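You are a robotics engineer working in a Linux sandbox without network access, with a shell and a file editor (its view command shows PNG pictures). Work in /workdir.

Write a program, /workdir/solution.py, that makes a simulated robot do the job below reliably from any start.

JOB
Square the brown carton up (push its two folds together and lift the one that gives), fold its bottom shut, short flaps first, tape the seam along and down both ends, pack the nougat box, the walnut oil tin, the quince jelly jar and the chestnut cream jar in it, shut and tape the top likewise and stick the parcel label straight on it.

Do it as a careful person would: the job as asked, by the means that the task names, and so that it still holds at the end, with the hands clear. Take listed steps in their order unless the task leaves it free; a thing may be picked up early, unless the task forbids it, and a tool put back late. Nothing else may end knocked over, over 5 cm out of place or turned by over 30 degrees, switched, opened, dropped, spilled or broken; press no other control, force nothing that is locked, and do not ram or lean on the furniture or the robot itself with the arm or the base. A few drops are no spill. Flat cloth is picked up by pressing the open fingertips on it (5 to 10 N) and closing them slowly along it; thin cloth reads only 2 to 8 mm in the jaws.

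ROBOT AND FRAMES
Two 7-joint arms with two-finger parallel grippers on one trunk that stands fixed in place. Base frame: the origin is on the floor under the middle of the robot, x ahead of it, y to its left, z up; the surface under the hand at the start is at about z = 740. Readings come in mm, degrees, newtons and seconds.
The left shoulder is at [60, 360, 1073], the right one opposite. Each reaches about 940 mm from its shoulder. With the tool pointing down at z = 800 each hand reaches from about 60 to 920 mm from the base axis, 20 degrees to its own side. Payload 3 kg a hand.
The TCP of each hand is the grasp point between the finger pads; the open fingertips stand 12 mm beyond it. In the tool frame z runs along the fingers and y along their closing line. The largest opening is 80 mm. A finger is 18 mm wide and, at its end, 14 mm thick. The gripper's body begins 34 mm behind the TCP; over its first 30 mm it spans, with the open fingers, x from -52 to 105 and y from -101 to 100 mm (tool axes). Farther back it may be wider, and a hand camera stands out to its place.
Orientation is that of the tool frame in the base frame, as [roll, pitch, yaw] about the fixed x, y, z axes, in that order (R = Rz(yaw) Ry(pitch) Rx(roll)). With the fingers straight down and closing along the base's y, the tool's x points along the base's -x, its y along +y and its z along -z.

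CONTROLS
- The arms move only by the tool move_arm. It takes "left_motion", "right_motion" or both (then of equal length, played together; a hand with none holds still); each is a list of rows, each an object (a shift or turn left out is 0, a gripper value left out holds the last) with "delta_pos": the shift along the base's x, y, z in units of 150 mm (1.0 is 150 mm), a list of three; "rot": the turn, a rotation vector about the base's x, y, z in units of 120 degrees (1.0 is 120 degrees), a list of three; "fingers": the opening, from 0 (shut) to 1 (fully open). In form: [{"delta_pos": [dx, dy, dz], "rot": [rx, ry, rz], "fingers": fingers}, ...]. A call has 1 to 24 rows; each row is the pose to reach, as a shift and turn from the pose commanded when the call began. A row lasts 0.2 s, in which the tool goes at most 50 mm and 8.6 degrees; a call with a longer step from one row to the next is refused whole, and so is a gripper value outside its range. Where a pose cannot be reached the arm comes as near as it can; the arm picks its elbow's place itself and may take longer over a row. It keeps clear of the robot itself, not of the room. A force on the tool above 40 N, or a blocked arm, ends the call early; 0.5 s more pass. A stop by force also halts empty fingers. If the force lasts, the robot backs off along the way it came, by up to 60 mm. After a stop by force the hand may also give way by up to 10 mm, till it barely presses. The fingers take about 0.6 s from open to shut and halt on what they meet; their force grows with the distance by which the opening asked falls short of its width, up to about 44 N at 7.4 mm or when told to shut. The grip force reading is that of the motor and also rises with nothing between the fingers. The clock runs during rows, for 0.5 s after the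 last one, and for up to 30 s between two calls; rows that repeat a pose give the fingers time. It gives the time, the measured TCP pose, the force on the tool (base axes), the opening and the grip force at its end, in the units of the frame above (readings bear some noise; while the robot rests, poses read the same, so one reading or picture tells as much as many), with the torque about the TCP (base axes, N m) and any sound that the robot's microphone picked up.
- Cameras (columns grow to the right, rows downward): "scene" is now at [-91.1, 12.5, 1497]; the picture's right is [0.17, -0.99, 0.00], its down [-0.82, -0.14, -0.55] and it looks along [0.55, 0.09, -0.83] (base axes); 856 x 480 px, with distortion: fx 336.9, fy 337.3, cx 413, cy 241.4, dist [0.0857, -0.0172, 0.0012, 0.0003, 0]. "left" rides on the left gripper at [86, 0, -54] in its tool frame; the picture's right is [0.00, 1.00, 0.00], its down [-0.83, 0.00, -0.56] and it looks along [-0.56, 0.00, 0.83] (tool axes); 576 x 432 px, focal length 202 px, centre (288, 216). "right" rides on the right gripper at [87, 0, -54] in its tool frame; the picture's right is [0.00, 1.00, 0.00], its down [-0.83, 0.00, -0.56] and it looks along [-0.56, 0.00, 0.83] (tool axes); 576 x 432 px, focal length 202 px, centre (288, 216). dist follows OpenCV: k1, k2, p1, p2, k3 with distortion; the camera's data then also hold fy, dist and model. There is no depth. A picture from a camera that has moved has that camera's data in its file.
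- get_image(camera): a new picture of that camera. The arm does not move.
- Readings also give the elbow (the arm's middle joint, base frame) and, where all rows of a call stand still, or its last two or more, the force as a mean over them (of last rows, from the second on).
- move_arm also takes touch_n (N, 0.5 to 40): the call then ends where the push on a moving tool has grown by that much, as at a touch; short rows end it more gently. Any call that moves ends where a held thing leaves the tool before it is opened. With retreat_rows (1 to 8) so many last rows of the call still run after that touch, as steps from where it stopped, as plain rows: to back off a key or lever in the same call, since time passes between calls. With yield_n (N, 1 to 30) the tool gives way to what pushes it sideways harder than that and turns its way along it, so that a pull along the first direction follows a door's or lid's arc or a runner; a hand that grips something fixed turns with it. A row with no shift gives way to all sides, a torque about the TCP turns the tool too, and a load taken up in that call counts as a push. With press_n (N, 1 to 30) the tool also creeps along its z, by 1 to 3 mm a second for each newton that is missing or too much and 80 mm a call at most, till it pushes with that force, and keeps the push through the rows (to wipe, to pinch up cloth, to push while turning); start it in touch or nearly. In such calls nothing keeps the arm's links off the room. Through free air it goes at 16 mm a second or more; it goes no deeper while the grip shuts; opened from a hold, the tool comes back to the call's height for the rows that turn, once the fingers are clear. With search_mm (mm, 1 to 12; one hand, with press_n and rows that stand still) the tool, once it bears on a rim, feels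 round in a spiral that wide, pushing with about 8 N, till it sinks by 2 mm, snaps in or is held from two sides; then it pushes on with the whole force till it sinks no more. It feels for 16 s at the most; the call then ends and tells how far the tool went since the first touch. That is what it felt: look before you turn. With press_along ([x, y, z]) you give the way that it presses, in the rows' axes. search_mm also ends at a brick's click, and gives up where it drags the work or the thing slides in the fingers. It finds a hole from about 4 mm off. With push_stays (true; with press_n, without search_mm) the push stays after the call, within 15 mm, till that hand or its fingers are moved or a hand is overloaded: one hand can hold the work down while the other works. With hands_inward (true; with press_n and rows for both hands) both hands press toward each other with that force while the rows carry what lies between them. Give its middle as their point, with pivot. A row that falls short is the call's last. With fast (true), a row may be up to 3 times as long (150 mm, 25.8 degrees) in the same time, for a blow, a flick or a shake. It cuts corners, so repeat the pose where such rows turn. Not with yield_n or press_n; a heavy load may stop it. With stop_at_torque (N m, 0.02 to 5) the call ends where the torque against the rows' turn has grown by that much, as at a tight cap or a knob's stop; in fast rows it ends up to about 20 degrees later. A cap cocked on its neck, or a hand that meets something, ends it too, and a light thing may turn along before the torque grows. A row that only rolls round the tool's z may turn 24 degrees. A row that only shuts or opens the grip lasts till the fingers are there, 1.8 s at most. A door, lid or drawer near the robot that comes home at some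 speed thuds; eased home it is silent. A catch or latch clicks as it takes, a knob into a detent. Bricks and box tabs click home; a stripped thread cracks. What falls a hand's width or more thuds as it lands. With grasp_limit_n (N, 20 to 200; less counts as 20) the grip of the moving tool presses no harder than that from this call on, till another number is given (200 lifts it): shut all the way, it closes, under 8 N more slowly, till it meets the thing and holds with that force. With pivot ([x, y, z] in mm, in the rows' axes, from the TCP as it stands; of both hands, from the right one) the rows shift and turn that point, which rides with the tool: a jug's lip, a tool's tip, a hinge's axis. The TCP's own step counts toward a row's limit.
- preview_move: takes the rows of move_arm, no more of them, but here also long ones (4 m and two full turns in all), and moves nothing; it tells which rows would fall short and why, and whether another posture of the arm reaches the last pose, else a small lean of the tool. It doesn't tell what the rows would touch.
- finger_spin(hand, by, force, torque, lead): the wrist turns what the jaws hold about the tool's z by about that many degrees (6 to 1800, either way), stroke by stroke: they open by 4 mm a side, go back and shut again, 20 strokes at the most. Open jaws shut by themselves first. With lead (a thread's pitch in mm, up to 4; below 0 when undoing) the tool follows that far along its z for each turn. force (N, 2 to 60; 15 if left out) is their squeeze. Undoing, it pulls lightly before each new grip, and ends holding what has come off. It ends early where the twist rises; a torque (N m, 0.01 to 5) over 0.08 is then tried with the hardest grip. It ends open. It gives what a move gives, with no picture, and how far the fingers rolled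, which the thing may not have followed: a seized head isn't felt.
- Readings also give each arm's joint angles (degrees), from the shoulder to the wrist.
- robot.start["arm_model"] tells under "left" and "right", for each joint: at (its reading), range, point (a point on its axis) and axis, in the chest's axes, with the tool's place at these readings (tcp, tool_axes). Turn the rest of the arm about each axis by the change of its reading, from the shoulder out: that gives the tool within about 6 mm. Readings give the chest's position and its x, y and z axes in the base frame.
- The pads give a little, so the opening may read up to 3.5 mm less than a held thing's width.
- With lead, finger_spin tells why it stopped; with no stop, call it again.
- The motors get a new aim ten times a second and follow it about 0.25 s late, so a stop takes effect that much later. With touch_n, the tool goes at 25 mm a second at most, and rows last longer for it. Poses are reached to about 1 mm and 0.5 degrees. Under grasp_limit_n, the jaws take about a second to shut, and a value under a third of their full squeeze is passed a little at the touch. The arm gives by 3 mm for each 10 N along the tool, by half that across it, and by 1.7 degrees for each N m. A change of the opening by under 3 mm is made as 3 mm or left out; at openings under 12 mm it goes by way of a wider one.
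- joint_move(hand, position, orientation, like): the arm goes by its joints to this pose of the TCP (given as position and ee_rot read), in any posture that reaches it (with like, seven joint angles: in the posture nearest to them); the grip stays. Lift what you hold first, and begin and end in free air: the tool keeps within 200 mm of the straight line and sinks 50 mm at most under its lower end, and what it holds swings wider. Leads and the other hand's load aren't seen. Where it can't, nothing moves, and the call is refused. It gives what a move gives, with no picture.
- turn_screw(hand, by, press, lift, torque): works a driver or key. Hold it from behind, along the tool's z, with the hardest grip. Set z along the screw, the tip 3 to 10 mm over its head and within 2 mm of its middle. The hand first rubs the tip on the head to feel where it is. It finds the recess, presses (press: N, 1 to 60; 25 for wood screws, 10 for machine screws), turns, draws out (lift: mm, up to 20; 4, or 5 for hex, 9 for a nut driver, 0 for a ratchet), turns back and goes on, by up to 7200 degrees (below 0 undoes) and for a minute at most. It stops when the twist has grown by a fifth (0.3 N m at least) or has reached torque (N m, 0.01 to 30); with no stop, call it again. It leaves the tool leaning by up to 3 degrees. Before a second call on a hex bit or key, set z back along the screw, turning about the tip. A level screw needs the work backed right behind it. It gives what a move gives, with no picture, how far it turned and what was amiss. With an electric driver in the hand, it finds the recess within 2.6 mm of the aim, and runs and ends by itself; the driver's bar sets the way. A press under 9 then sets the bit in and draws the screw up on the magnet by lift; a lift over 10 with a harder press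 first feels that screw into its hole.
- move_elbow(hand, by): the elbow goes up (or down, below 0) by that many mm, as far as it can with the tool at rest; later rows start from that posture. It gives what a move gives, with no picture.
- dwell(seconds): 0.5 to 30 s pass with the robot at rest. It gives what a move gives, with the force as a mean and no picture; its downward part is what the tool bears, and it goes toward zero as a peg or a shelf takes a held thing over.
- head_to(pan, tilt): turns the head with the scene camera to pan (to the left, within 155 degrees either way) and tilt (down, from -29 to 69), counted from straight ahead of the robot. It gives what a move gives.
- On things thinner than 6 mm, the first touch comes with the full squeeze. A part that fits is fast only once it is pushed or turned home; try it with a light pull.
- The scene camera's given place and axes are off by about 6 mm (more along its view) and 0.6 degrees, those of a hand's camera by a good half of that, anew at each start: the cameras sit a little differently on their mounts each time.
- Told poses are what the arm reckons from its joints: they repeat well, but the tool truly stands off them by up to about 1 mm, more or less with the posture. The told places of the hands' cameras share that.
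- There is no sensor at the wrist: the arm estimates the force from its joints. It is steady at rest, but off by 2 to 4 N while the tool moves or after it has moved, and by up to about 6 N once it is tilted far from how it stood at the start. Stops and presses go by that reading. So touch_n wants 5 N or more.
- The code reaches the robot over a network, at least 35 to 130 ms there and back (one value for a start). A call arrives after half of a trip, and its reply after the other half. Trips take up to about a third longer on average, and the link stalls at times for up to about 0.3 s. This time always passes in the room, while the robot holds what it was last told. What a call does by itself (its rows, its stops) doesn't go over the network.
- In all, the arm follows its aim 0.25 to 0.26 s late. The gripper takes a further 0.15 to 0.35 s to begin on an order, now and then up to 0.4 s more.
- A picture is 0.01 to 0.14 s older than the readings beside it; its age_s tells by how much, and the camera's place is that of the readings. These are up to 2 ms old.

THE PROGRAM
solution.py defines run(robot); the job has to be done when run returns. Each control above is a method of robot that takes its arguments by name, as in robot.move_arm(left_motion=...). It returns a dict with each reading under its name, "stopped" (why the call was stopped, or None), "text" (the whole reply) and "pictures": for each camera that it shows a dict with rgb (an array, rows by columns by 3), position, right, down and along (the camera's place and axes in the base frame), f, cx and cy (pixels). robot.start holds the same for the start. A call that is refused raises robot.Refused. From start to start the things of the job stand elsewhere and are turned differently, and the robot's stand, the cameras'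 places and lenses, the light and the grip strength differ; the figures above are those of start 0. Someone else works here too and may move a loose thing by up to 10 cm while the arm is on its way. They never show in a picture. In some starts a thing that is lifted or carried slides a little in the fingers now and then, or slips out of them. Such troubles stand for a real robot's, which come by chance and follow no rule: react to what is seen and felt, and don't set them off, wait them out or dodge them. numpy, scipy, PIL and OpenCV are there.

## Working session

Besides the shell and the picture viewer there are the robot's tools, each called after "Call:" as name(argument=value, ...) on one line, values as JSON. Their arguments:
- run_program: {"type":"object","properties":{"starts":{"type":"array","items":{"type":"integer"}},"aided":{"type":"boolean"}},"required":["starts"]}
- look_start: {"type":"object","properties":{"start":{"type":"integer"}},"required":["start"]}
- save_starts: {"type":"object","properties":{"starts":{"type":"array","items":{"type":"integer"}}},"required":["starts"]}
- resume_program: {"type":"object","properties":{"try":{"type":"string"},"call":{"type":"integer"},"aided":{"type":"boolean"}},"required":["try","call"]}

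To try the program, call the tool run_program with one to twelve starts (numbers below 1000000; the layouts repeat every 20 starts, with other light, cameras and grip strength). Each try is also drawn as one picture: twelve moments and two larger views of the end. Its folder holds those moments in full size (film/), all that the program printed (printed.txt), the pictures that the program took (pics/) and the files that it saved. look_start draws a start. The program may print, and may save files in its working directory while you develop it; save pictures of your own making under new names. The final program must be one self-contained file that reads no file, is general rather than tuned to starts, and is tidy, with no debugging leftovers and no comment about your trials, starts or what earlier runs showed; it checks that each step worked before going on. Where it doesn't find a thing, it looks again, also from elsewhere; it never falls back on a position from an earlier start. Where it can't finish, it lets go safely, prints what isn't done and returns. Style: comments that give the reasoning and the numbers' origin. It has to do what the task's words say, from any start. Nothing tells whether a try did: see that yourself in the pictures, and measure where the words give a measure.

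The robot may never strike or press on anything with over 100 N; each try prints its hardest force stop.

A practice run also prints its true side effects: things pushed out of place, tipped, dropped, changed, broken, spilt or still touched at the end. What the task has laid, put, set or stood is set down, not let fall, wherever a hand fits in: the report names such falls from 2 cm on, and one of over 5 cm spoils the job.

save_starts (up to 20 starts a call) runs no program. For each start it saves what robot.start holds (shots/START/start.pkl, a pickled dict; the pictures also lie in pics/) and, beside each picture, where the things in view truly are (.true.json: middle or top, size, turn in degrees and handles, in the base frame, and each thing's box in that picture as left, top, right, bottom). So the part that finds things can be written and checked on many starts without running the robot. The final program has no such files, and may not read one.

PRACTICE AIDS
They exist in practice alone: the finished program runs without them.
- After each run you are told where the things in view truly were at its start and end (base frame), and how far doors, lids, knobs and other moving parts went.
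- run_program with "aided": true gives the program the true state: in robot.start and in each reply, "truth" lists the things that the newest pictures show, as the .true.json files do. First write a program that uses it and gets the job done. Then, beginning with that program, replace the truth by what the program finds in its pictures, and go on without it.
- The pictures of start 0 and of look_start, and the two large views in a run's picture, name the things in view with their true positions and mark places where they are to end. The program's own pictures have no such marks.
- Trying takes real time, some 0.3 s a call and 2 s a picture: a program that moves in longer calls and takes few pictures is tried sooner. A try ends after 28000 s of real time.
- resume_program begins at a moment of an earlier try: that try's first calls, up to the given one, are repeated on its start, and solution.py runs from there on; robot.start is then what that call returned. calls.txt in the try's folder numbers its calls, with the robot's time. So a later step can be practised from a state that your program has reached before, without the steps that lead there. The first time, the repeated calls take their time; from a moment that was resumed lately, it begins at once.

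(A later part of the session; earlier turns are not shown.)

Call:
run_program(starts=[60,61,62,63,64,65,66,67,68,69,70,71])

```text
start 60: the program ran to its end; ended at 2145 s after 1153 calls; force stops 0; side effects: none; picture: runs/105_start60/film.png
truly, at the start (base frame, mm): nougat box middle [260.0, 105.0, 757.0], turned -107.0 degrees; brown carton inside top [376.0, -56.0, 818.0], turned -92.0 degrees; walnut oil tin middle [510.0, 254.0, 773.0], turned -23.0 degrees; quince jelly jar middle [346.0, 102.0, 771.0], turned 167.0 degrees; chestnut cream jar middle [334.0, 205.0, 771.0], turned 157.0 degrees; parcel label middle [468.0, 135.0, 815.0], turned -79.0 degrees; leaflet middle [712.0, -142.0, 873.0], turned -91.0 degrees; brown carton back top flap middle [504.0, -210.0, 751.0], turned to 0.0 degrees (shut 90.0, open 0.0); label feeder middle [506.0, 142.0, 777.0], turned -79.0 degrees; brown carton front top flap middle [509.0, -60.0, 742.0], turned to 0.0 degrees (shut 90.0, open 0.0); brown carton left top flap middle [506.0, -25.0, 748.0], turned to 0.0 degrees (shut 90.0, open 0.0); brown carton back wall middle [416.0, -207.0, 751.0], turned to 178.0 degrees (shut 90.0, open 0.0); brown carton left wall middle [421.0, -22.0, 748.0], turned to 2.0 degrees (shut 90.0, open 0.0); red tape gun middle [402.0, -414.0, 769.0], turned 13.0 degrees; brown carton back bottom flap middle [327.0, -204.0, 751.0], turned to 0.0 degrees (shut 90.0, open 0.0)
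truly, at the end (base frame, mm): brown carton middle [504.0, -147.0, 792.0], turned -60.0 degrees; parcel label middle [405.0, -200.0, 845.0], turned -150.0 degrees; red tape gun middle [402.0, -414.0, 769.0], turned 13.0 degrees
truly, parts that move: brown carton back top flap turns from 90 (shut) to 0 (open) degrees: 0 at the start, -96.2 to 90.1 on the way, 90 at the end; brown carton front top flap turns from 90 (shut) to 0 (open) degrees: 0 at the start, -92 to 90 on the way, 89.9 at the end; brown carton left top flap turns from 90 (shut) to 0 (open) degrees: 0 at the start, -19.8 to 110.1 on the way, 89.7 at the end; brown carton back wall turns from 90 (shut) to 0 (open) degrees: 178 at the start, 47.5 to 178 on the way, 90.3 at the end; brown carton left wall turns from 90 (shut) to 0 (open) degrees: 2 at the start, 2 to 132.5 on the way, 89.7 at the end; brown carton back bottom flap turns from 90 (shut) to 0 (open) degrees: 0 at the start, -1.6 to 90.2 on the way, 90 at the end; brown carton right wall turns from 90 (shut) to 0 (open) degrees: 2 at the start, 2 to 132.5 on the way, 89.7 at the end; brown carton right bottom flap turns from 90 (shut) to 0 (open) degrees: -0 at the start, -0 to 110.7 on the way, 89.7 at the end

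start 61: the program ran to its end; ended at 2202 s after 1227 calls; force stops 0; side effects: none; picture: runs/105_start61/film.png
truly, at the start (base frame, mm): nougat box middle [369.0, 122.0, 757.0], turned 90.0 degrees; brown carton inside top [365.0, -196.0, 818.0], turned -98.0 degrees; walnut oil tin middle [412.0, -15.0, 773.0], turned 83.0 degrees; quince jelly jar middle [268.0, 227.0, 771.0], turned 79.0 degrees; chestnut cream jar middle [279.0, 25.0, 771.0], turned -78.0 degrees; parcel label middle [446.0, 129.0, 815.0], turned -78.0 degrees; leaflet middle [663.0, -262.0, 873.0], turned -104.0 degrees; brown carton back top flap middle [477.0, -363.0, 751.0], turned to 0.0 degrees (shut 90.0, open 0.0); brown carton front top flap middle [497.0, -215.0, 742.0], turned to 0.0 degrees (shut 90.0, open 0.0); brown carton back wall middle [389.0, -351.0, 751.0], turned to 178.0 degrees (shut 90.0, open 0.0); brown carton left top flap middle [498.0, -179.0, 748.0], turned to 0.0 degrees (shut 90.0, open 0.0); label feeder middle [484.0, 137.0, 777.0], turned -78.0 degrees; brown carton left wall middle [414.0, -168.0, 748.0], turned to 2.0 degrees (shut 90.0, open 0.0); brown carton back bottom flap middle [301.0, -338.0, 751.0], turned to 0.0 degrees (shut 90.0, open 0.0); red tape gun middle [401.0, -617.0, 769.0], turned 13.0 degrees; brown carton front bottom flap middle [321.0, -190.0, 742.0], turned to 0.0 degrees (shut 90.0, open 0.0)
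truly, at the end (base frame, mm): brown carton middle [414.0, -71.0, 792.0], turned -55.0 degrees; parcel label middle [322.0, -135.0, 845.0], turned -146.0 degrees; red tape gun middle [402.0, -617.0, 769.0], turned 13.0 degrees
truly, parts that move: brown carton back top flap turns from 90 (shut) to 0 (open) degrees: 0 at the start, -99.5 to 90.3 on the way, 90.1 at the end; brown carton front top flap turns from 90 (shut) to 0 (open) degrees: 0 at the start, -93.3 to 90.3 on the way, 90.1 at the end; brown carton back wall turns from 90 (shut) to 0 (open) degrees: 178 at the start, 48 to 178 on the way, 90.3 at the end; brown carton left top flap turns from 90 (shut) to 0 (open) degrees: 0 at the start, -17.5 to 109.6 on the way, 89.8 at the end; brown carton left wall turns from 90 (shut) to 0 (open) degrees: 2 at the start, 2 to 132 on the way, 89.7 at the end; brown carton back bottom flap turns from 90 (shut) to 0 (open) degrees: 0 at the start, -2.2 to 90.3 on the way, 90 at the end; brown carton front bottom flap turns from 90 (shut) to 0 (open) degrees: 0 at the start, -1.1 to 90.3 on the way, 90 at the end; brown carton left bottom flap turns from 90 (shut) to 0 (open) degrees: 0 at the start, -0.1 to 110.4 on the way, 89.7 at the end
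While working with the tape gun: stopped in row 5 (right hand): the held thing left the tool; the commanded pose is now the measured one

start 62: the program ran to its end; ended at 2071 s after 1160 calls; force stops 0; side effects: none; picture: runs/105_start62/film.png
truly, at the start (base frame, mm): brown carton middle [383.0, -120.0, 742.0], turned -69.0 degrees; nougat box middle [454.0, 354.0, 757.0], turned 41.0 degrees; brown carton inside top [341.0, -136.0, 818.0], turned -69.0 degrees; walnut oil tin middle [437.0, 119.0, 773.0], turned 15.0 degrees; quince jelly jar middle [351.0, 124.0, 771.0], turned 138.0 degrees; chestnut cream jar middle [348.0, 247.0, 771.0], turned -177.0 degrees; parcel label middle [564.0, 139.0, 815.0], turned -75.0 degrees; label feeder middle [601.0, 149.0, 777.0], turned -75.0 degrees; brown carton back top flap middle [519.0, -228.0, 751.0], turned to 0.0 degrees (shut 90.0, open 0.0); brown carton back wall middle [436.0, -260.0, 751.0], turned to 178.0 degrees (shut 90.0, open 0.0); brown carton front top flap middle [465.0, -88.0, 742.0], turned to 0.0 degrees (shut 90.0, open 0.0); brown carton left top flap middle [449.0, -57.0, 748.0], turned to 0.0 degrees (shut 90.0, open 0.0); brown carton left wall middle [370.0, -87.0, 748.0], turned to 2.0 degrees (shut 90.0, open 0.0); brown carton back bottom flap middle [353.0, -292.0, 751.0], turned to 0.0 degrees (shut 90.0, open 0.0); brown carton front bottom flap middle [300.0, -152.0, 742.0], turned to 0.0 degrees (shut 90.0, open 0.0); brown carton left bottom flap middle [291.0, -118.0, 748.0], turned to 0.0 degrees (shut 90.0, open 0.0)
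truly, at the end (base frame, mm): brown carton middle [537.0, -141.0, 792.0], turned -55.0 degrees; parcel label middle [443.0, -203.0, 845.0], turned -145.0 degrees; red tape gun middle [475.0, -436.0, 769.0], turned 16.0 degrees
truly, parts that move: brown carton back top flap turns from 90 (shut) to 0 (open) degrees: 0 at the start, -97.6 to 90.1 on the way, 89.9 at the end; brown carton back wall turns from 90 (shut) to 0 (open) degrees: 178 at the start, 47.7 to 178 on the way, 90.3 at the end; brown carton front top flap turns from 90 (shut) to 0 (open) degrees: 0 at the start, -93 to 89.9 on the way, 89.8 at the end; brown carton left top flap turns from 90 (shut) to 0 (open) degrees: 0 at the start, -16.4 to 110.1 on the way, 89.7 at the end; brown carton left wall turns from 90 (shut) to 0 (open) degrees: 2 at the start, 2 to 132.3 on the way, 89.7 at the end; brown carton back bottom flap turns from 90 (shut) to 0 (open) degrees: 0 at the start, -2.1 to 90.3 on the way, 90 at the end; brown carton front bottom flap turns from 90 (shut) to 0 (open) degrees: 0 at the start, -1.6 to 90.1 on the way, 90 at the end; brown carton left bottom flap turns from 90 (shut) to 0 (open) degrees: 0 at the start, -0.1 to 110.2 on the way, 89.7 at the end

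start 63: the program ran to its end; ended at 2004 s after 1107 calls; force stops 0; side effects: none; picture: runs/105_start63/film.png
truly, at the start (base frame, mm): brown carton middle [559.0, -110.0, 742.0], turned -111.0 degrees; nougat box middle [510.0, 194.0, 757.0], turned 128.0 degrees; brown carton inside top [518.0, -94.0, 818.0], turned -111.0 degrees; walnut oil tin middle [547.0, 72.0, 773.0], turned -87.0 degrees; quince jelly jar middle [422.0, 58.0, 771.0], turned -117.0 degrees; chestnut cream jar middle [396.0, 141.0, 771.0], turned -4.0 degrees; parcel label middle [637.0, 147.0, 815.0], turned -115.0 degrees; brown carton front top flap middle [642.0, -143.0, 742.0], turned to 0.0 degrees (shut 90.0, open 0.0); brown carton left top flap middle [651.0, -108.0, 748.0], turned to 0.0 degrees (shut 90.0, open 0.0); brown carton back top flap middle [587.0, -282.0, 751.0], turned to 0.0 degrees (shut 90.0, open 0.0); label feeder middle [672.0, 131.0, 777.0], turned -115.0 degrees; brown carton left wall middle [572.0, -77.0, 748.0], turned to 2.0 degrees (shut 90.0, open 0.0); brown carton back wall middle [504.0, -250.0, 751.0], turned to 178.0 degrees (shut 90.0, open 0.0); leaflet middle [946.0, -172.0, 873.0], turned -93.0 degrees; brown carton left bottom flap middle [493.0, -46.0, 748.0], turned to 0.0 degrees (shut 90.0, open 0.0); brown carton front bottom flap middle [477.0, -78.0, 742.0], turned to 0.0 degrees (shut 90.0, open 0.0)
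truly, at the end (base frame, mm): brown carton middle [537.0, -146.0, 792.0], turned -57.0 degrees; parcel label middle [441.0, -204.0, 845.0], turned -148.0 degrees; red tape gun middle [582.0, -508.0, 769.0], turned 2.0 degrees
truly, parts that move: brown carton front top flap turns from 90 (shut) to 0 (open) degrees: 0 at the start, -92 to 90 on the way, 89.9 at the end; brown carton left top flap turns from 90 (shut) to 0 (open) degrees: 0 at the start, -16.3 to 110.1 on the way, 89.7 at the end; brown carton back top flap turns from 90 (shut) to 0 (open) degrees: 0 at the start, -96.7 to 90 on the way, 89.9 at the end; brown carton left wall turns from 90 (shut) to 0 (open) degrees: 2 at the start, 2 to 131.9 on the way, 89.8 at the end; brown carton back wall turns from 90 (shut) to 0 (open) degrees: 178 at the start, 48.1 to 178 on the way, 90.2 at the end; brown carton left bottom flap turns from 90 (shut) to 0 (open) degrees: 0 at the start, 0 to 110.2 on the way, 89.7 at the end; brown carton front bottom flap turns from 90 (shut) to 0 (open) degrees: 0 at the start, -1.5 to 90.2 on the way, 90 at the end; brown carton back bottom flap turns from 90 (shut) to 0 (open) degrees: 0 at the start, -2.7 to 90 on the way, 90 at the end

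start 64: the program ran to its end; ended at 2358 s after 1286 calls; force stops 0; side effects: none; picture: runs/105_start64/film.png
truly, at the start (base frame, mm): brown carton middle [385.0, -75.0, 742.0], turned -90.0 degrees; nougat box middle [411.0, 174.0, 757.0], turned -61.0 degrees; brown carton inside top [340.0, -75.0, 818.0], turned -90.0 degrees; walnut oil tin middle [371.0, 79.0, 773.0], turned -101.0 degrees; quince jelly jar middle [264.0, 184.0, 771.0], turned 156.0 degrees; chestnut cream jar middle [355.0, 313.0, 771.0], turned -39.0 degrees; parcel label middle [493.0, 160.0, 815.0], turned -90.0 degrees; leaflet middle [734.0, -150.0, 873.0], turned -90.0 degrees; label feeder middle [531.0, 160.0, 777.0], turned -90.0 degrees; brown carton back top flap middle [474.0, -225.0, 751.0], turned to 0.0 degrees (shut 90.0, open 0.0); brown carton front top flap middle [474.0, -75.0, 742.0], turned to 0.0 degrees (shut 90.0, open 0.0); brown carton left top flap middle [470.0, -40.0, 748.0], turned to 0.0 degrees (shut 90.0, open 0.0)
truly, at the end (base frame, mm): brown carton middle [517.0, -143.0, 792.0], turned -56.0 degrees; parcel label middle [422.0, -204.0, 845.0], turned -146.0 degrees; red tape gun middle [415.0, -476.0, 769.0], turned 10.0 degrees
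truly, parts that move: brown carton back top flap turns from 90 (shut) to 0 (open) degrees: 0 at the start, -95.4 to 89.8 on the way, 89.8 at the end; brown carton front top flap turns from 90 (shut) to 0 (open) degrees: 0 at the start, -92.4 to 90 on the way, 89.8 at the end; brown carton left top flap turns from 90 (shut) to 0 (open) degrees: 0 at the start, -16.2 to 110.2 on the way, 89.7 at the end; brown carton back wall turns from 90 (shut) to 0 (open) degrees: 178 at the start, 47.7 to 178 on the way, 90.3 at the end; brown carton left wall turns from 90 (shut) to 0 (open) degrees: 2 at the start, 2 to 132.3 on the way, 89.8 at the end; brown carton back bottom flap turns from 90 (shut) to 0 (open) degrees: 0 at the start, -3.6 to 90 on the way, 90 at the end; brown carton right wall turns from 90 (shut) to 0 (open) degrees: 2 at the start, 2 to 132.3 on the way, 89.8 at the end; brown carton front bottom flap turns from 90 (shut) to 0 (open) degrees: 0 at the start, -1.5 to 90 on the way, 90 at the end
While working with the tape gun: stopped in row 10 (right hand): the held thing left the tool; the commanded pose is now the measured one
While working with the tape gun: stopped in row 5 (right hand): the held thing left the tool; the commanded pose is now the measured one

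start 65: the program ran to its end; ended at 2303 s after 1240 calls; force stops 0; side effects: none; picture: runs/105_start65/film.png
truly, at the start (base frame, mm): brown carton middle [389.0, -236.0, 742.0], turned -78.0 degrees; nougat box middle [380.0, 33.0, 757.0], turned 178.0 degrees; brown carton inside top [345.0, -246.0, 818.0], turned -78.0 degrees; walnut oil tin middle [429.0, -63.0, 773.0], turned 1.0 degrees; quince jelly jar middle [284.0, 11.0, 771.0], turned -72.0 degrees; chestnut cream jar middle [342.0, 148.0, 771.0], turned 40.0 degrees; parcel label middle [542.0, 18.0, 815.0], turned -68.0 degrees; label feeder middle [577.0, 32.0, 777.0], turned -68.0 degrees; red tape gun middle [427.0, -587.0, 769.0], turned 25.0 degrees; brown carton back top flap middle [506.0, -365.0, 751.0], turned to 0.0 degrees (shut 90.0, open 0.0); brown carton back wall middle [420.0, -383.0, 751.0], turned to 178.0 degrees (shut 90.0, open 0.0); brown carton left top flap middle [464.0, -184.0, 748.0], turned to 0.0 degrees (shut 90.0, open 0.0); leaflet middle [717.0, -340.0, 873.0], turned -93.0 degrees; brown carton back bottom flap middle [333.0, -401.0, 751.0], turned to 0.0 degrees (shut 90.0, open 0.0); brown carton left wall middle [381.0, -202.0, 748.0], turned to 2.0 degrees (shut 90.0, open 0.0); brown carton front top flap middle [475.0, -218.0, 742.0], turned to 0.0 degrees (shut 90.0, open 0.0)
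truly, at the end (base frame, mm): brown carton middle [467.0, -219.0, 792.0], turned -83.0 degrees; parcel label middle [355.0, -236.0, 845.0], turned -173.0 degrees; red tape gun middle [426.0, -587.0, 769.0], turned 26.0 degrees; brown carton right top flap middle [399.0, -301.0, 839.0], turned to 89.7 degrees (shut 90.0, open 0.0); brown carton right wall middle [404.0, -339.0, 792.0], turned to 89.7 degrees (shut 90.0, open 0.0)
truly, parts that move: brown carton back top flap turns from 90 (shut) to 0 (open) degrees: 0 at the start, -98.3 to 89.9 on the way, 89.8 at the end; brown carton back wall turns from 90 (shut) to 0 (open) degrees: 178 at the start, 48 to 178 on the way, 90.3 at the end; brown carton left top flap turns from 90 (shut) to 0 (open) degrees: 0 at the start, -19.9 to 109.8 on the way, 89.7 at the end; brown carton back bottom flap turns from 90 (shut) to 0 (open) degrees: 0 at the start, -2.9 to 90 on the way, 90 at the end; brown carton left wall turns from 90 (shut) to 0 (open) degrees: 2 at the start, 2 to 132 on the way, 89.7 at the end; brown carton front top flap turns from 90 (shut) to 0 (open) degrees: 0 at the start, -91.8 to 90 on the way, 89.9 at the end; brown carton front bottom flap turns from 90 (shut) to 0 (open) degrees: 0 at the start, -1.5 to 90 on the way, 90 at the end; brown carton left bottom flap turns from 90 (shut) to 0 (open) degrees: 0 at the start, 0 to 110.8 on the way, 89.7 at the end
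While working with the tape gun: stopped in row 6 (right hand): the held thing left the tool; the commanded pose is now the measured one

start 66: the program ran to its end; ended at 2116 s after 1130 calls; force stops 0; side effects: none; picture: runs/105_start66/film.png
truly, at the start (base frame, mm): brown carton middle [485.0, -125.0, 742.0], turned -90.0 degrees; nougat box middle [549.0, 222.0, 757.0], turned -14.0 degrees; brown carton inside top [440.0, -125.0, 818.0], turned -90.0 degrees; walnut oil tin middle [487.0, 105.0, 773.0], turned -118.0 degrees; quince jelly jar middle [373.0, 29.0, 771.0], turned -16.0 degrees; chestnut cream jar middle [436.0, 193.0, 771.0], turned 61.0 degrees; parcel label middle [593.0, 110.0, 815.0], turned -90.0 degrees; label feeder middle [631.0, 110.0, 777.0], turned -90.0 degrees; brown carton back top flap middle [574.0, -275.0, 751.0], turned to 0.0 degrees (shut 90.0, open 0.0); leaflet middle [834.0, -200.0, 873.0], turned -90.0 degrees; brown carton front top flap middle [574.0, -125.0, 742.0], turned to 0.0 degrees (shut 90.0, open 0.0); brown carton back wall middle [485.0, -275.0, 751.0], turned to 178.0 degrees (shut 90.0, open 0.0); brown carton left top flap middle [570.0, -90.0, 748.0], turned to 0.0 degrees (shut 90.0, open 0.0); brown carton left wall middle [485.0, -90.0, 748.0], turned to 2.0 degrees (shut 90.0, open 0.0); brown carton back bottom flap middle [396.0, -275.0, 751.0], turned to 0.0 degrees (shut 90.0, open 0.0); brown carton left bottom flap middle [400.0, -90.0, 748.0], turned to 0.0 degrees (shut 90.0, open 0.0)
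truly, at the end (base frame, mm): brown carton middle [544.0, -138.0, 792.0], turned -54.0 degrees; parcel label middle [455.0, -203.0, 845.0], turned -144.0 degrees; red tape gun middle [514.0, -525.0, 769.0], turned 10.0 degrees
truly, parts that move: brown carton back top flap turns from 90 (shut) to 0 (open) degrees: 0 at the start, -98.8 to 90.1 on the way, 89.9 at the end; brown carton front top flap turns from 90 (shut) to 0 (open) degrees: 0 at the start, -92.8 to 89.9 on the way, 89.8 at the end; brown carton back wall turns from 90 (shut) to 0 (open) degrees: 178 at the start, 48 to 178 on the way, 90.3 at the end; brown carton left top flap turns from 90 (shut) to 0 (open) degrees: 0 at the start, -16.3 to 109.3 on the way, 89.7 at the end; brown carton left wall turns from 90 (shut) to 0 (open) degrees: 2 at the start, 2 to 132 on the way, 89.7 at the end; brown carton back bottom flap turns from 90 (shut) to 0 (open) degrees: 0 at the start, -2.5 to 90.1 on the way, 90 at the end; brown carton left bottom flap turns from 90 (shut) to 0 (open) degrees: 0 at the start, 0 to 109.1 on the way, 89.7 at the end; brown carton front bottom flap turns from 90 (shut) to 0 (open) degrees: 0 at the start, -1.2 to 90 on the way, 90 at the end

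start 67: the program ran to its end; ended at 1969 s after 1094 calls; force stops 0; side effects: none; picture: runs/105_start67/film.png
truly, at the start (base frame, mm): brown carton middle [421.0, -110.0, 742.0], turned -64.0 degrees; nougat box middle [330.0, 257.0, 757.0], turned 119.0 degrees; brown carton inside top [381.0, -130.0, 818.0], turned -64.0 degrees; walnut oil tin middle [427.0, 104.0, 773.0], turned -80.0 degrees; quince jelly jar middle [328.0, 80.0, 771.0], turned 30.0 degrees; chestnut cream jar middle [431.0, 268.0, 771.0], turned 85.0 degrees; parcel label middle [550.0, 133.0, 815.0], turned -82.0 degrees; brown carton back top flap middle [567.0, -207.0, 751.0], turned to 0.0 degrees (shut 90.0, open 0.0); brown carton back wall middle [487.0, -245.0, 751.0], turned to 178.0 degrees (shut 90.0, open 0.0); leaflet middle [792.0, -160.0, 873.0], turned -83.0 degrees; brown carton front top flap middle [501.0, -72.0, 742.0], turned to 0.0 degrees (shut 90.0, open 0.0); brown carton back bottom flap middle [407.0, -284.0, 751.0], turned to 0.0 degrees (shut 90.0, open 0.0); label feeder middle [587.0, 139.0, 777.0], turned -82.0 degrees; brown carton left top flap middle [483.0, -42.0, 748.0], turned to 0.0 degrees (shut 90.0, open 0.0); brown carton left wall middle [406.0, -79.0, 748.0], turned to 2.0 degrees (shut 90.0, open 0.0); brown carton front bottom flap middle [341.0, -149.0, 742.0], turned to 0.0 degrees (shut 90.0, open 0.0)
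truly, at the end (base frame, mm): brown carton middle [527.0, -145.0, 792.0], turned -58.0 degrees; parcel label middle [429.0, -201.0, 845.0], turned -148.0 degrees; red tape gun middle [489.0, -510.0, 769.0], turned 33.0 degrees
truly, parts that move: brown carton back top flap turns from 90 (shut) to 0 (open) degrees: 0 at the start, -97.2 to 89.9 on the way, 89.8 at the end; brown carton back wall turns from 90 (shut) to 0 (open) degrees: 178 at the start, 48.2 to 178 on the way, 90.3 at the end; brown carton front top flap turns from 90 (shut) to 0 (open) degrees: 0 at the start, -92.5 to 90 on the way, 89.9 at the end; brown carton back bottom flap turns from 90 (shut) to 0 (open) degrees: 0 at the start, -0.5 to 90.2 on the way, 90 at the end; brown carton left top flap turns from 90 (shut) to 0 (open) degrees: 0 at the start, -16.1 to 110.6 on the way, 89.7 at the end; brown carton left wall turns from 90 (shut) to 0 (open) degrees: 2 at the start, 2 to 131.8 on the way, 89.7 at the end; brown carton front bottom flap turns from 90 (shut) to 0 (open) degrees: 0 at the start, -1.9 to 90 on the way, 90 at the end; brown carton left bottom flap turns from 90 (shut) to 0 (open) degrees: 0 at the start, 0 to 109.6 on the way, 89.7 at the end

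start 68: the program ran to its end; ended at 2146 s after 1209 calls; force stops 0; side effects: none; picture: runs/105_start68/film.png
truly, at the start (base frame, mm): brown carton middle [558.0, -106.0, 742.0], turned -74.0 degrees; nougat box middle [417.0, 208.0, 757.0], turned -9.0 degrees; brown carton inside top [515.0, -118.0, 818.0], turned -74.0 degrees; walnut oil tin middle [427.0, 12.0, 773.0], turned -22.0 degrees; quince jelly jar middle [473.0, 93.0, 771.0], turned 105.0 degrees; chestnut cream jar middle [363.0, 110.0, 771.0], turned 141.0 degrees; parcel label middle [587.0, 123.0, 815.0], turned -93.0 degrees; label feeder middle [625.0, 121.0, 777.0], turned -93.0 degrees; brown carton back bottom flap middle [513.0, -274.0, 751.0], turned to 0.0 degrees (shut 90.0, open 0.0); brown carton front bottom flap middle [472.0, -130.0, 742.0], turned to 0.0 degrees (shut 90.0, open 0.0); brown carton left bottom flap middle [466.0, -95.0, 748.0], turned to 0.0 degrees (shut 90.0, open 0.0); brown carton back wall middle [598.0, -250.0, 751.0], turned to 178.0 degrees (shut 90.0, open 0.0); brown carton left wall middle [548.0, -72.0, 748.0], turned to 2.0 degrees (shut 90.0, open 0.0); brown carton back top flap middle [684.0, -226.0, 751.0], turned to 0.0 degrees (shut 90.0, open 0.0); brown carton left top flap middle [630.0, -49.0, 748.0], turned to 0.0 degrees (shut 90.0, open 0.0); brown carton front top flap middle [643.0, -82.0, 742.0], turned to 0.0 degrees (shut 90.0, open 0.0)
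truly, at the end (base frame, mm): brown carton middle [535.0, -139.0, 792.0], turned -54.0 degrees; parcel label middle [442.0, -202.0, 845.0], turned -145.0 degrees; red tape gun middle [552.0, -579.0, 769.0], turned 5.0 degrees
truly, parts that move: brown carton back bottom flap turns from 90 (shut) to 0 (open) degrees: 0 at the start, -4.1 to 90.3 on the way, 90 at the end; brown carton front bottom flap turns from 90 (shut) to 0 (open) degrees: 0 at the start, -1.5 to 90.3 on the way, 90 at the end; brown carton left bottom flap turns from 90 (shut) to 0 (open) degrees: 0 at the start, 0 to 112 on the way, 89.7 at the end; brown carton back wall turns from 90 (shut) to 0 (open) degrees: 178 at the start, 47.8 to 178 on the way, 90.3 at the end; brown carton left wall turns from 90 (shut) to 0 (open) degrees: 2 at the start, 2 to 132.2 on the way, 89.7 at the end; brown carton back top flap turns from 90 (shut) to 0 (open) degrees: 0 at the start, -97.9 to 90.1 on the way, 90 at the end; brown carton left top flap turns from 90 (shut) to 0 (open) degrees: 0 at the start, -17.4 to 110.1 on the way, 89.7 at the end; brown carton front top flap turns from 90 (shut) to 0 (open) degrees: 0 at the start, -92.4 to 90 on the way, 89.9 at the end
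While working with the tape gun: stopped in row 24 (right hand): the held thing left the tool; the commanded pose is now the measured one

start 69: the program ran to its end; ended at 2181 s after 1159 calls; force stops 0; side effects: none; picture: runs/105_start69/film.png
truly, at the start (base frame, mm): brown carton middle [535.0, -125.0, 742.0], turned -90.0 degrees; nougat box middle [557.0, 164.0, 757.0], turned 108.0 degrees; brown carton inside top [490.0, -125.0, 818.0], turned -90.0 degrees; walnut oil tin middle [568.0, 49.0, 773.0], turned 64.0 degrees; quince jelly jar middle [472.0, 117.0, 771.0], turned 51.0 degrees; chestnut cream jar middle [472.0, 238.0, 771.0], turned -177.0 degrees; parcel label middle [643.0, 110.0, 815.0], turned -90.0 degrees; label feeder middle [681.0, 110.0, 777.0], turned -90.0 degrees; brown carton back wall middle [535.0, -275.0, 751.0], turned to 178.0 degrees (shut 90.0, open 0.0); brown carton back top flap middle [624.0, -275.0, 751.0], turned to 0.0 degrees (shut 90.0, open 0.0); brown carton back bottom flap middle [446.0, -275.0, 751.0], turned to 0.0 degrees (shut 90.0, open 0.0); brown carton front top flap middle [624.0, -125.0, 742.0], turned to 0.0 degrees (shut 90.0, open 0.0); brown carton left wall middle [535.0, -90.0, 748.0], turned to 2.0 degrees (shut 90.0, open 0.0); brown carton left top flap middle [620.0, -90.0, 748.0], turned to 0.0 degrees (shut 90.0, open 0.0); brown carton front bottom flap middle [446.0, -125.0, 742.0], turned to 0.0 degrees (shut 90.0, open 0.0); brown carton left bottom flap middle [450.0, -90.0, 748.0], turned to 0.0 degrees (shut 90.0, open 0.0)
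truly, at the end (base frame, mm): brown carton middle [535.0, -143.0, 792.0], turned -56.0 degrees; parcel label middle [442.0, -207.0, 845.0], turned -145.0 degrees; red tape gun middle [564.0, -525.0, 769.0], turned 10.0 degrees
truly, parts that move: brown carton back wall turns from 90 (shut) to 0 (open) degrees: 178 at the start, 48 to 178 on the way, 90.2 at the end; brown carton back top flap turns from 90 (shut) to 0 (open) degrees: 0 at the start, -93.5 to 90 on the way, 89.9 at the end; brown carton back bottom flap turns from 90 (shut) to 0 (open) degrees: 0 at the start, -1.6 to 90.1 on the way, 89.9 at the end; brown carton front top flap turns from 90 (shut) to 0 (open) degrees: 0 at the start, -91.2 to 89.9 on the way, 89.8 at the end; brown carton left wall turns from 90 (shut) to 0 (open) degrees: 2 at the start, 2 to 132 on the way, 89.8 at the end; brown carton left top flap turns from 90 (shut) to 0 (open) degrees: 0 at the start, -16 to 109.2 on the way, 89.7 at the end; brown carton front bottom flap turns from 90 (shut) to 0 (open) degrees: 0 at the start, -1.3 to 89.9 on the way, 89.9 at the end; brown carton left bottom flap turns from 90 (shut) to 0 (open) degrees: 0 at the start, 0 to 110.2 on the way, 89.7 at the end

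start 70: the program ran to its end; ended at 2333 s after 1198 calls; force stops 0; side effects: none; picture: runs/105_start70/film.png
truly, at the start (base frame, mm): brown carton middle [440.0, -174.0, 742.0], turned -81.0 degrees; nougat box middle [280.0, 222.0, 757.0], turned -166.0 degrees; brown carton inside top [396.0, -181.0, 818.0], turned -81.0 degrees; walnut oil tin middle [450.0, -11.0, 773.0], turned -171.0 degrees; quince jelly jar middle [378.0, 68.0, 771.0], turned 121.0 degrees; chestnut cream jar middle [289.0, 86.0, 771.0], turned 14.0 degrees; parcel label middle [536.0, 139.0, 815.0], turned -101.0 degrees; label feeder middle [573.0, 132.0, 777.0], turned -101.0 degrees; brown carton back top flap middle [551.0, -308.0, 751.0], turned to 0.0 degrees (shut 90.0, open 0.0); brown carton back wall middle [464.0, -322.0, 751.0], turned to 178.0 degrees (shut 90.0, open 0.0); brown carton front top flap middle [528.0, -160.0, 742.0], turned to 0.0 degrees (shut 90.0, open 0.0); brown carton back bottom flap middle [376.0, -336.0, 751.0], turned to 0.0 degrees (shut 90.0, open 0.0); brown carton left top flap middle [519.0, -126.0, 748.0], turned to 0.0 degrees (shut 90.0, open 0.0); brown carton left wall middle [435.0, -139.0, 748.0], turned to 2.0 degrees (shut 90.0, open 0.0); brown carton front bottom flap middle [353.0, -188.0, 742.0], turned to 0.0 degrees (shut 90.0, open 0.0); red tape gun middle [411.0, -544.0, 769.0], turned 11.0 degrees
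truly, at the end (base frame, mm): brown carton middle [536.0, -145.0, 792.0], turned -58.0 degrees; parcel label middle [439.0, -201.0, 845.0], turned -148.0 degrees; red tape gun middle [413.0, -544.0, 769.0], turned 11.0 degrees
truly, parts that move: brown carton back top flap turns from 90 (shut) to 0 (open) degrees: 0 at the start, -96.3 to 90.1 on the way, 90 at the end; brown carton back wall turns from 90 (shut) to 0 (open) degrees: 178 at the start, 47.3 to 178 on the way, 90.3 at the end; brown carton front top flap turns from 90 (shut) to 0 (open) degrees: 0 at the start, -91.8 to 90 on the way, 89.9 at the end; brown carton back bottom flap turns from 90 (shut) to 0 (open) degrees: 0 at the start, -2.5 to 90 on the way, 90 at the end; brown carton left top flap turns from 90 (shut) to 0 (open) degrees: 0 at the start, -16.2 to 110.1 on the way, 89.7 at the end; brown carton left wall turns from 90 (shut) to 0 (open) degrees: 2 at the start, 2 to 132.7 on the way, 89.7 at the end; brown carton front bottom flap turns from 90 (shut) to 0 (open) degrees: 0 at the start, -1.3 to 90 on the way, 90 at the end; brown carton left bottom flap turns from 90 (shut) to 0 (open) degrees: 0 at the start, 0 to 109.7 on the way, 89.7 at the end
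While trying to pack the walnut oil tin: the walnut oil tin is not where it seemed to be
While trying to pack the walnut oil tin: the walnut oil tin is not where it seemed to be
While trying to pack the walnut oil tin: the walnut oil tin is not where it seemed to be

start 71: the program crashed; ended at 121 s after 67 calls; force stops 0; side effects: none; picture: runs/105_start71/film.png
truly, at the start (base frame, mm): brown carton middle [425.0, -163.0, 742.0], turned -66.0 degrees; nougat box middle [551.0, 262.0, 757.0], turned 19.0 degrees; brown carton inside top [384.0, -181.0, 818.0], turned -66.0 degrees; walnut oil tin middle [328.0, 67.0, 773.0], turned 89.0 degrees; quince jelly jar middle [387.0, 186.0, 771.0], turned -7.0 degrees; chestnut cream jar middle [310.0, 165.0, 771.0], turned -106.0 degrees; parcel label middle [538.0, 72.0, 815.0], turned -84.0 degrees; label feeder middle [576.0, 76.0, 777.0], turned -84.0 degrees; leaflet middle [791.0, -169.0, 873.0], turned -87.0 degrees; brown carton back top flap middle [567.0, -263.0, 751.0], turned to 0.0 degrees (shut 90.0, open 0.0); brown carton front top flap middle [505.0, -126.0, 742.0], turned to 0.0 degrees (shut 90.0, open 0.0); brown carton back wall middle [486.0, -299.0, 751.0], turned to 178.0 degrees (shut 90.0, open 0.0); brown carton left top flap middle [487.0, -96.0, 748.0], turned to 0.0 degrees (shut 90.0, open 0.0); brown carton left wall middle [410.0, -131.0, 748.0], turned to 2.0 degrees (shut 90.0, open 0.0); brown carton back bottom flap middle [405.0, -336.0, 751.0], turned to 0.0 degrees (shut 90.0, open 0.0); brown carton front bottom flap middle [344.0, -199.0, 742.0], turned to 0.0 degrees (shut 90.0, open 0.0)
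truly, at the end (base frame, mm): brown carton middle [425.0, -163.0, 742.0], turned -66.0 degrees; nougat box middle [551.0, 262.0, 757.0], turned 19.0 degrees; brown carton inside top [384.0, -181.0, 818.0], turned -66.0 degrees; walnut oil tin middle [328.0, 67.0, 773.0], turned 89.0 degrees; quince jelly jar middle [387.0, 186.0, 771.0], turned -7.0 degrees; chestnut cream jar middle [310.0, 165.0, 771.0], turned -106.0 degrees; parcel label middle [538.0, 72.0, 815.0], turned -84.0 degrees; red tape gun middle [565.0, -525.0, 769.0], turned 8.0 degrees
truly, parts that move: brown carton back top flap turns from 90 (shut) to 0 (open) degrees: 0 at the start, 0 to 0 on the way, 0 at the end; brown carton front top flap turns from 90 (shut) to 0 (open) degrees: 0 at the start, 0 to 0 on the way, 0 at the end; brown carton back wall turns from 90 (shut) to 0 (open) degrees: 178 at the start, 178 to 178 on the way, 178 at the end; brown carton left top flap turns from 90 (shut) to 0 (open) degrees: 0 at the start, 0 to 0 on the way, 0 at the end; brown carton left wall turns from 90 (shut) to 0 (open) degrees: 2 at the start, 2 to 2 on the way, 2 at the end; brown carton back bottom flap turns from 90 (shut) to 0 (open) degrees: 0 at the start, 0 to 0 on the way, 0 at the end; brown carton front bottom flap turns from 90 (shut) to 0 (open) degrees: 0 at the start, 0 to 0 on the way, 0 at the end; brown carton left bottom flap turns from 90 (shut) to 0 (open) degrees: 0 at the start, 0 to 0 on the way, 0 at the end
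Traceback (most recent call last):
  File "solution.py", line 1316, in move_gun
    (self.carry_gun, self.turn_gun_over, self.topple_gun)[min(gun.stance, 2)](stands)
    ~~~~~~~~~~~~~~~~~~~~~~~~~~~~~~~~~~~~~~~~~~~~~~~~~~~~~~~~~~~~~~~~~~~~~~~~~^^^^^^^^
  File "solution.py", line 1361, in carry_gun
    way = self.take(GUN, lowest)[2]
          ~~~~~~~~~^^^^^^^^^^^^^
  File "solution.py", line 1130, in take
    hand, opening, way = choose(before)
                         ~~~~~~^^^^^^^^
  File "solution.py", line 1359, in lowest
    return self.best(options(gun, 130))
           ~~~~~~~~~^^^^^^^^^^^^^^^^^^^
  File "solution.py", line 1104, in best
    raise Cramped('neither arm finds a way')
<run_path>.Cramped: neither arm finds a way

During handling of the above exception, another exception occurred:

Traceback (most recent call last):
  File "solution.py", line 2010, in run
    steps[0][1]()
    ~~~~~~~~~~~^^
  File "solution.py", line 1199, in survey
    self.gun_stand = self.move_gun(self.gun_stands())
                     ~~~~~~~~~~~~~^^^^^^^^^^^^^^^^^^^
  File "solution.py", line 1320, in move_gun
    self.drag_gun(stands)
    ~~~~~~~~~~~~~^^^^^^^^
  File "solution.py", line 1448, in drag_gun
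    moves = sorted((heading(a) * far for a in range(0, 360, 30) for far in (70, 140)), key=merit, reverse=True)
  File "solution.py", line 1446, in merit
    return min(room, inside, 90) - distance(gun.foot + by, stands[0][0]) / 10
                                                           ~~~~~~^^^
IndexError: list index out of range
```

```bash
cd /workdir && ls runs/105_start71 runs/105_start70 && cat runs/105_start71/calls.txt | cut -c1-150 | tail -30; cat dev/aid.py
```

```text
runs/105_start70:
calls.txt
film
film.png
pics
printed.txt
solution.py

runs/105_start71:
calls.txt
film
film.png
pics
printed.txt
solution.py
38 66.3 s move_arm
39 69.5 s move_arm
40 70.7 s move_arm
41 71.8 s dwell
42 71.9 s get_image
43 73.7 s move_arm
44 78.4 s joint_move
45 79.6 s move_arm
46 80.7 s dwell
47 80.7 s get_image
48 82.5 s move_arm
49 86.7 s joint_move
50 88.5 s move_arm
51 89.6 s dwell
52 89.7 s get_image
53 92.6 s move_arm
54 94.5 s move_arm
55 96.2 s move_arm
56 97.3 s dwell
57 97.4 s get_image
58 113.7 s move_arm
59 116.1 s joint_move
60 117.2 s dwell
61 117.2 s get_image
62 118.3 s dwell
63 118.4 s get_image
64 119.8 s dwell
65 119.8 s get_image
66 120.9 s dwell
67 121.0 s get_image

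# ---- development aids
import re, pickle, time, traceback, warnings, base64
warnings.filterwarnings('ignore')
np.set_printoptions(precision=1,suppress=True,linewidth=200)
LOG=open('log.txt','w'); KNOWN={}; DATA=[]; RESUME=None; ROBOT=[None]
def note(*a):
    print(*a,file=LOG); LOG.flush()
def truth(rep):
    t=rep.get('truth') or []
    if isinstance(t,dict): t=t['things']
    return {x['name']:x for x in t}
def true_carton(like):
    """the true carton in the stance of like"""
    g=lambda n:vec(*KNOWN['brown carton'+n]['centre'])
    l,r,f,k=g(' left wall'),g(' right wall'),g(''),g(' back wall'); mid=(l+r+f+k)/4
    u=heading(KNOWN['brown carton']['yaw']); u=u if u@like.u>0 else -u
    c=like.but(foot=mid,yaw=like.yaw+wrap(bearing(u)-like.yaw)); skew=KNOWN['brown carton left wall']['now']
    flaps=[]
    for side in SIDES:
        m,_,out,_,h=c.but(skew=skew).wall(side); p=m+c.axes[:,2]*(h+20)
        n=min((n for n in KNOWN if n.endswith(' flap')),key=lambda n:np.linalg.norm(vec(*KNOWN[n]['centre'])-p))
        flaps.append(KNOWN[n]['now'])
    return c.but(skew=skew,flaps=flaps)
def versus(eyes,name,got):
    try:
        if name=='carton':
            t=true_carton(got); return 'ERR',(got.foot-t.foot)[:2],round(got.yaw-t.yaw,1),round(got.skew-t.skew,1),got.flaps-t.flaps
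        t=KNOWN[{'tape gun':'red tape gun'}.get(name,name)]; p=vec(*t['centre'][:2])
        if name==FEEDER: p=p-heading(t['yaw']+90)[:2]*12.4
        return 'ERR',got[:2]-p,0 if 'jar' in name else round(wrap(got[2]-t['yaw'],180),1)
    except KeyError: return ()
class Counted:
    def __init__(s,r,n=0): s.r=r; s.n=n; s.start=r.start; s.Refused=r.Refused; KNOWN.update(truth(r.start))
    def __getattr__(s,k):
        def f(**kw):
            out=getattr(s.r,k)(**kw); s.n+=1; s.last=out; T=truth(out)
            for n,t in T.items():
                if n in KNOWN and 'carton' not in n and np.linalg.norm(vec(*t['centre'])-KNOWN[n]['centre'])>12 and abs(t['centre'][2]-KNOWN[n]['centre'][2])<2 and t['foot_top_z'][0]<742: note('  MOVED #%d'%s.n,n,KNOWN[n]['centre'],t['centre'])
            KNOWN.update(T)
            for l in out['text'].split('\n'):
                if l.startswith('heard') and not re.fullmatch(r'heard:( rip,?)+',l): note('  #%d'%s.n,l[:80])
            if out.get('stopped'): note('  #%d STOP'%s.n,out['stopped'][:150])
            return out
        return f
_view=Eyes.view
def _saving(self,name):
    v=_view(self,name); p=self.rig.robot.last['pictures'][name]
    DATA.append(dict(n=self.rig.robot.n,name=name,told=v.told,error=v.error.copy(),tone=self.table_tones[name],clear=np.packbits(v.clear>0.5),truth=pickle.dumps(KNOWN),pic={k:x for k,x in p.items() if k!='rgb'}))
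    with open('views.pkl','ab') as f: pickle.dump(DATA[-1],f)
    return v
Eyes.view=_saving
def tr(rig,tag=''):
    f=KNOWN.get('brown carton'); fl=' / '.join(' '.join('%s%.0f'%(s[0],KNOWN.get('brown carton %s %s flap'%(s,end),{'now':0})['now']) for s in SIDES) for end in('bottom','top')) if f else ''
    note('   ',tag,'#%d'%rig.robot.n,f and (KNOWN['brown carton left wall']['now'],f['centre'],f['yaw'],f['tilt']),fl,'L',rig.force('left').round(),'R',rig.force('right').round())

def gun_truth(rig,grip):
    g=KNOWN.get('red tape gun')
    if g:
        p,R=compose(rig.pose('right'),inverse(grip)); c,h=(R.T@(vec(*x)-p)-Z*29 for x in(g['centre'],g['handles'][0]))
        note('    gun in hand: centre err',c,'roller side err %.1f'%(c[2]+(c[2]-h[2])*141.5/93),rig.force('right').round())
def good_truth(rig,carton,name):
    g=KNOWN.get(name)
    if g: note('    packed',name,turn(Z,-carton.yaw)@(vec(*g['centre'])-carton.foot),g['yaw'],g['tilt'],g['foot_top_z'])
def label_truth(rig,tag):
    l=KNOWN.get('parcel label')
    if l: note('    label',tag,l['centre'],l['yaw'],l['tilt'],l['foot_top_z'],rig.force('left').round())
def save_job(job,k):
    e=job.eyes; B=lambda b:b and dict(b.__dict__)
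    pickle.dump(dict(n=job.rig.robot.n,k=k,start={a:b for a,b in job.rig.robot.first.items() if a not in('pictures','truth')},things={n:B(b) for n,b in job.things.items()},
        table=B(e.table),errors=e.errors,tones=e.table_tones,mounts=e.mounts,home=B(job.gun_home),stand=job.gun_stand,station=job.station,packed=job.packed,known=KNOWN,
        carton={n:getattr(job.carton,n) for n in('foot','yaw','lying','shut_below','shut_above','skew','flaps')}),open('ck_%d.pkl'%k,'wb'))
def boot(robot):
    r=Counted(robot); r.first=robot.start
    if not RESUME: return Job(r),0
    S=pickle.loads(base64.b64decode(RESUME)); r.n=S['n']; r.first=S['start']; KNOWN.update(S['known'])
    def B(d):
        b=Block.__new__(Block); b.stance=0; b.__dict__.update(d); return b
    r.start={**S['start'],**r.dwell(seconds=.5)}; r.start['arm_model']=S['start']['arm_model']
    r.start['pictures']={h:dict(position=X,right=X,down=Y,along=Z) for h in HANDS}
    job=Job(r); e=job.eyes; job.things.update({n:B(d) for n,d in S['things'].items()})
    e.table,e.errors,e.table_tones,e.mounts=B(S['table']),S['errors'],S['tones'],S['mounts']
    job.gun_home,job.station,job.packed,job.carton=B(S['home']),S['station'],S['packed'],Carton(**S['carton'])
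    job.gun_stand=S.get('stand') or (job.things[GUN].foot,job.things[GUN].yaw); job.things['oddments']=Block((250,-535,60),(110,170,120)).put(e.table.foot,0)
    if CALL:
        r.get_image(camera='scene')
        r.n=CALL+1; job.carton=true_carton(job.carton.but(**STANCE))
    for n in FIX: t=KNOWN[n]; job.things[n]=KINDS[n].body.put(t['centre'],t['yaw'])
    job.carton=e.carton(job.carton)
    return job,S['k']
UNTIL=99; CALL=0; STANCE={}; FIX=[]
def run(robot):
    t0=time.time(); job=None
    try:
        job,first=boot(robot)
        for k,(what,step) in enumerate(job.steps()):
            if k<first: continue
            if k>=UNTIL: return
            note('==',k,what,'#%d'%job.rig.robot.n,'%.0fs'%(time.time()-t0)); step(); save_job(job,k+1)
        job.tidy_up(); note('DONE #%d'%job.rig.robot.n,'%.0fs'%(time.time()-t0),job.rig.reply.get('t'))
    except Trouble as e: note('GAVE UP',e)
    except Exception: note(traceback.format_exc()[-900:])
def gun_note(rig,tag):
    g=KNOWN.get('red tape gun')
    if g: note('    gun',tag,'#%d'%rig.robot.n,g['centre'],g['yaw'],g['tilt'],g['foot_top_z'],rig.aim['right'][0],rig.force('right').round(),rig.width('right'))
```

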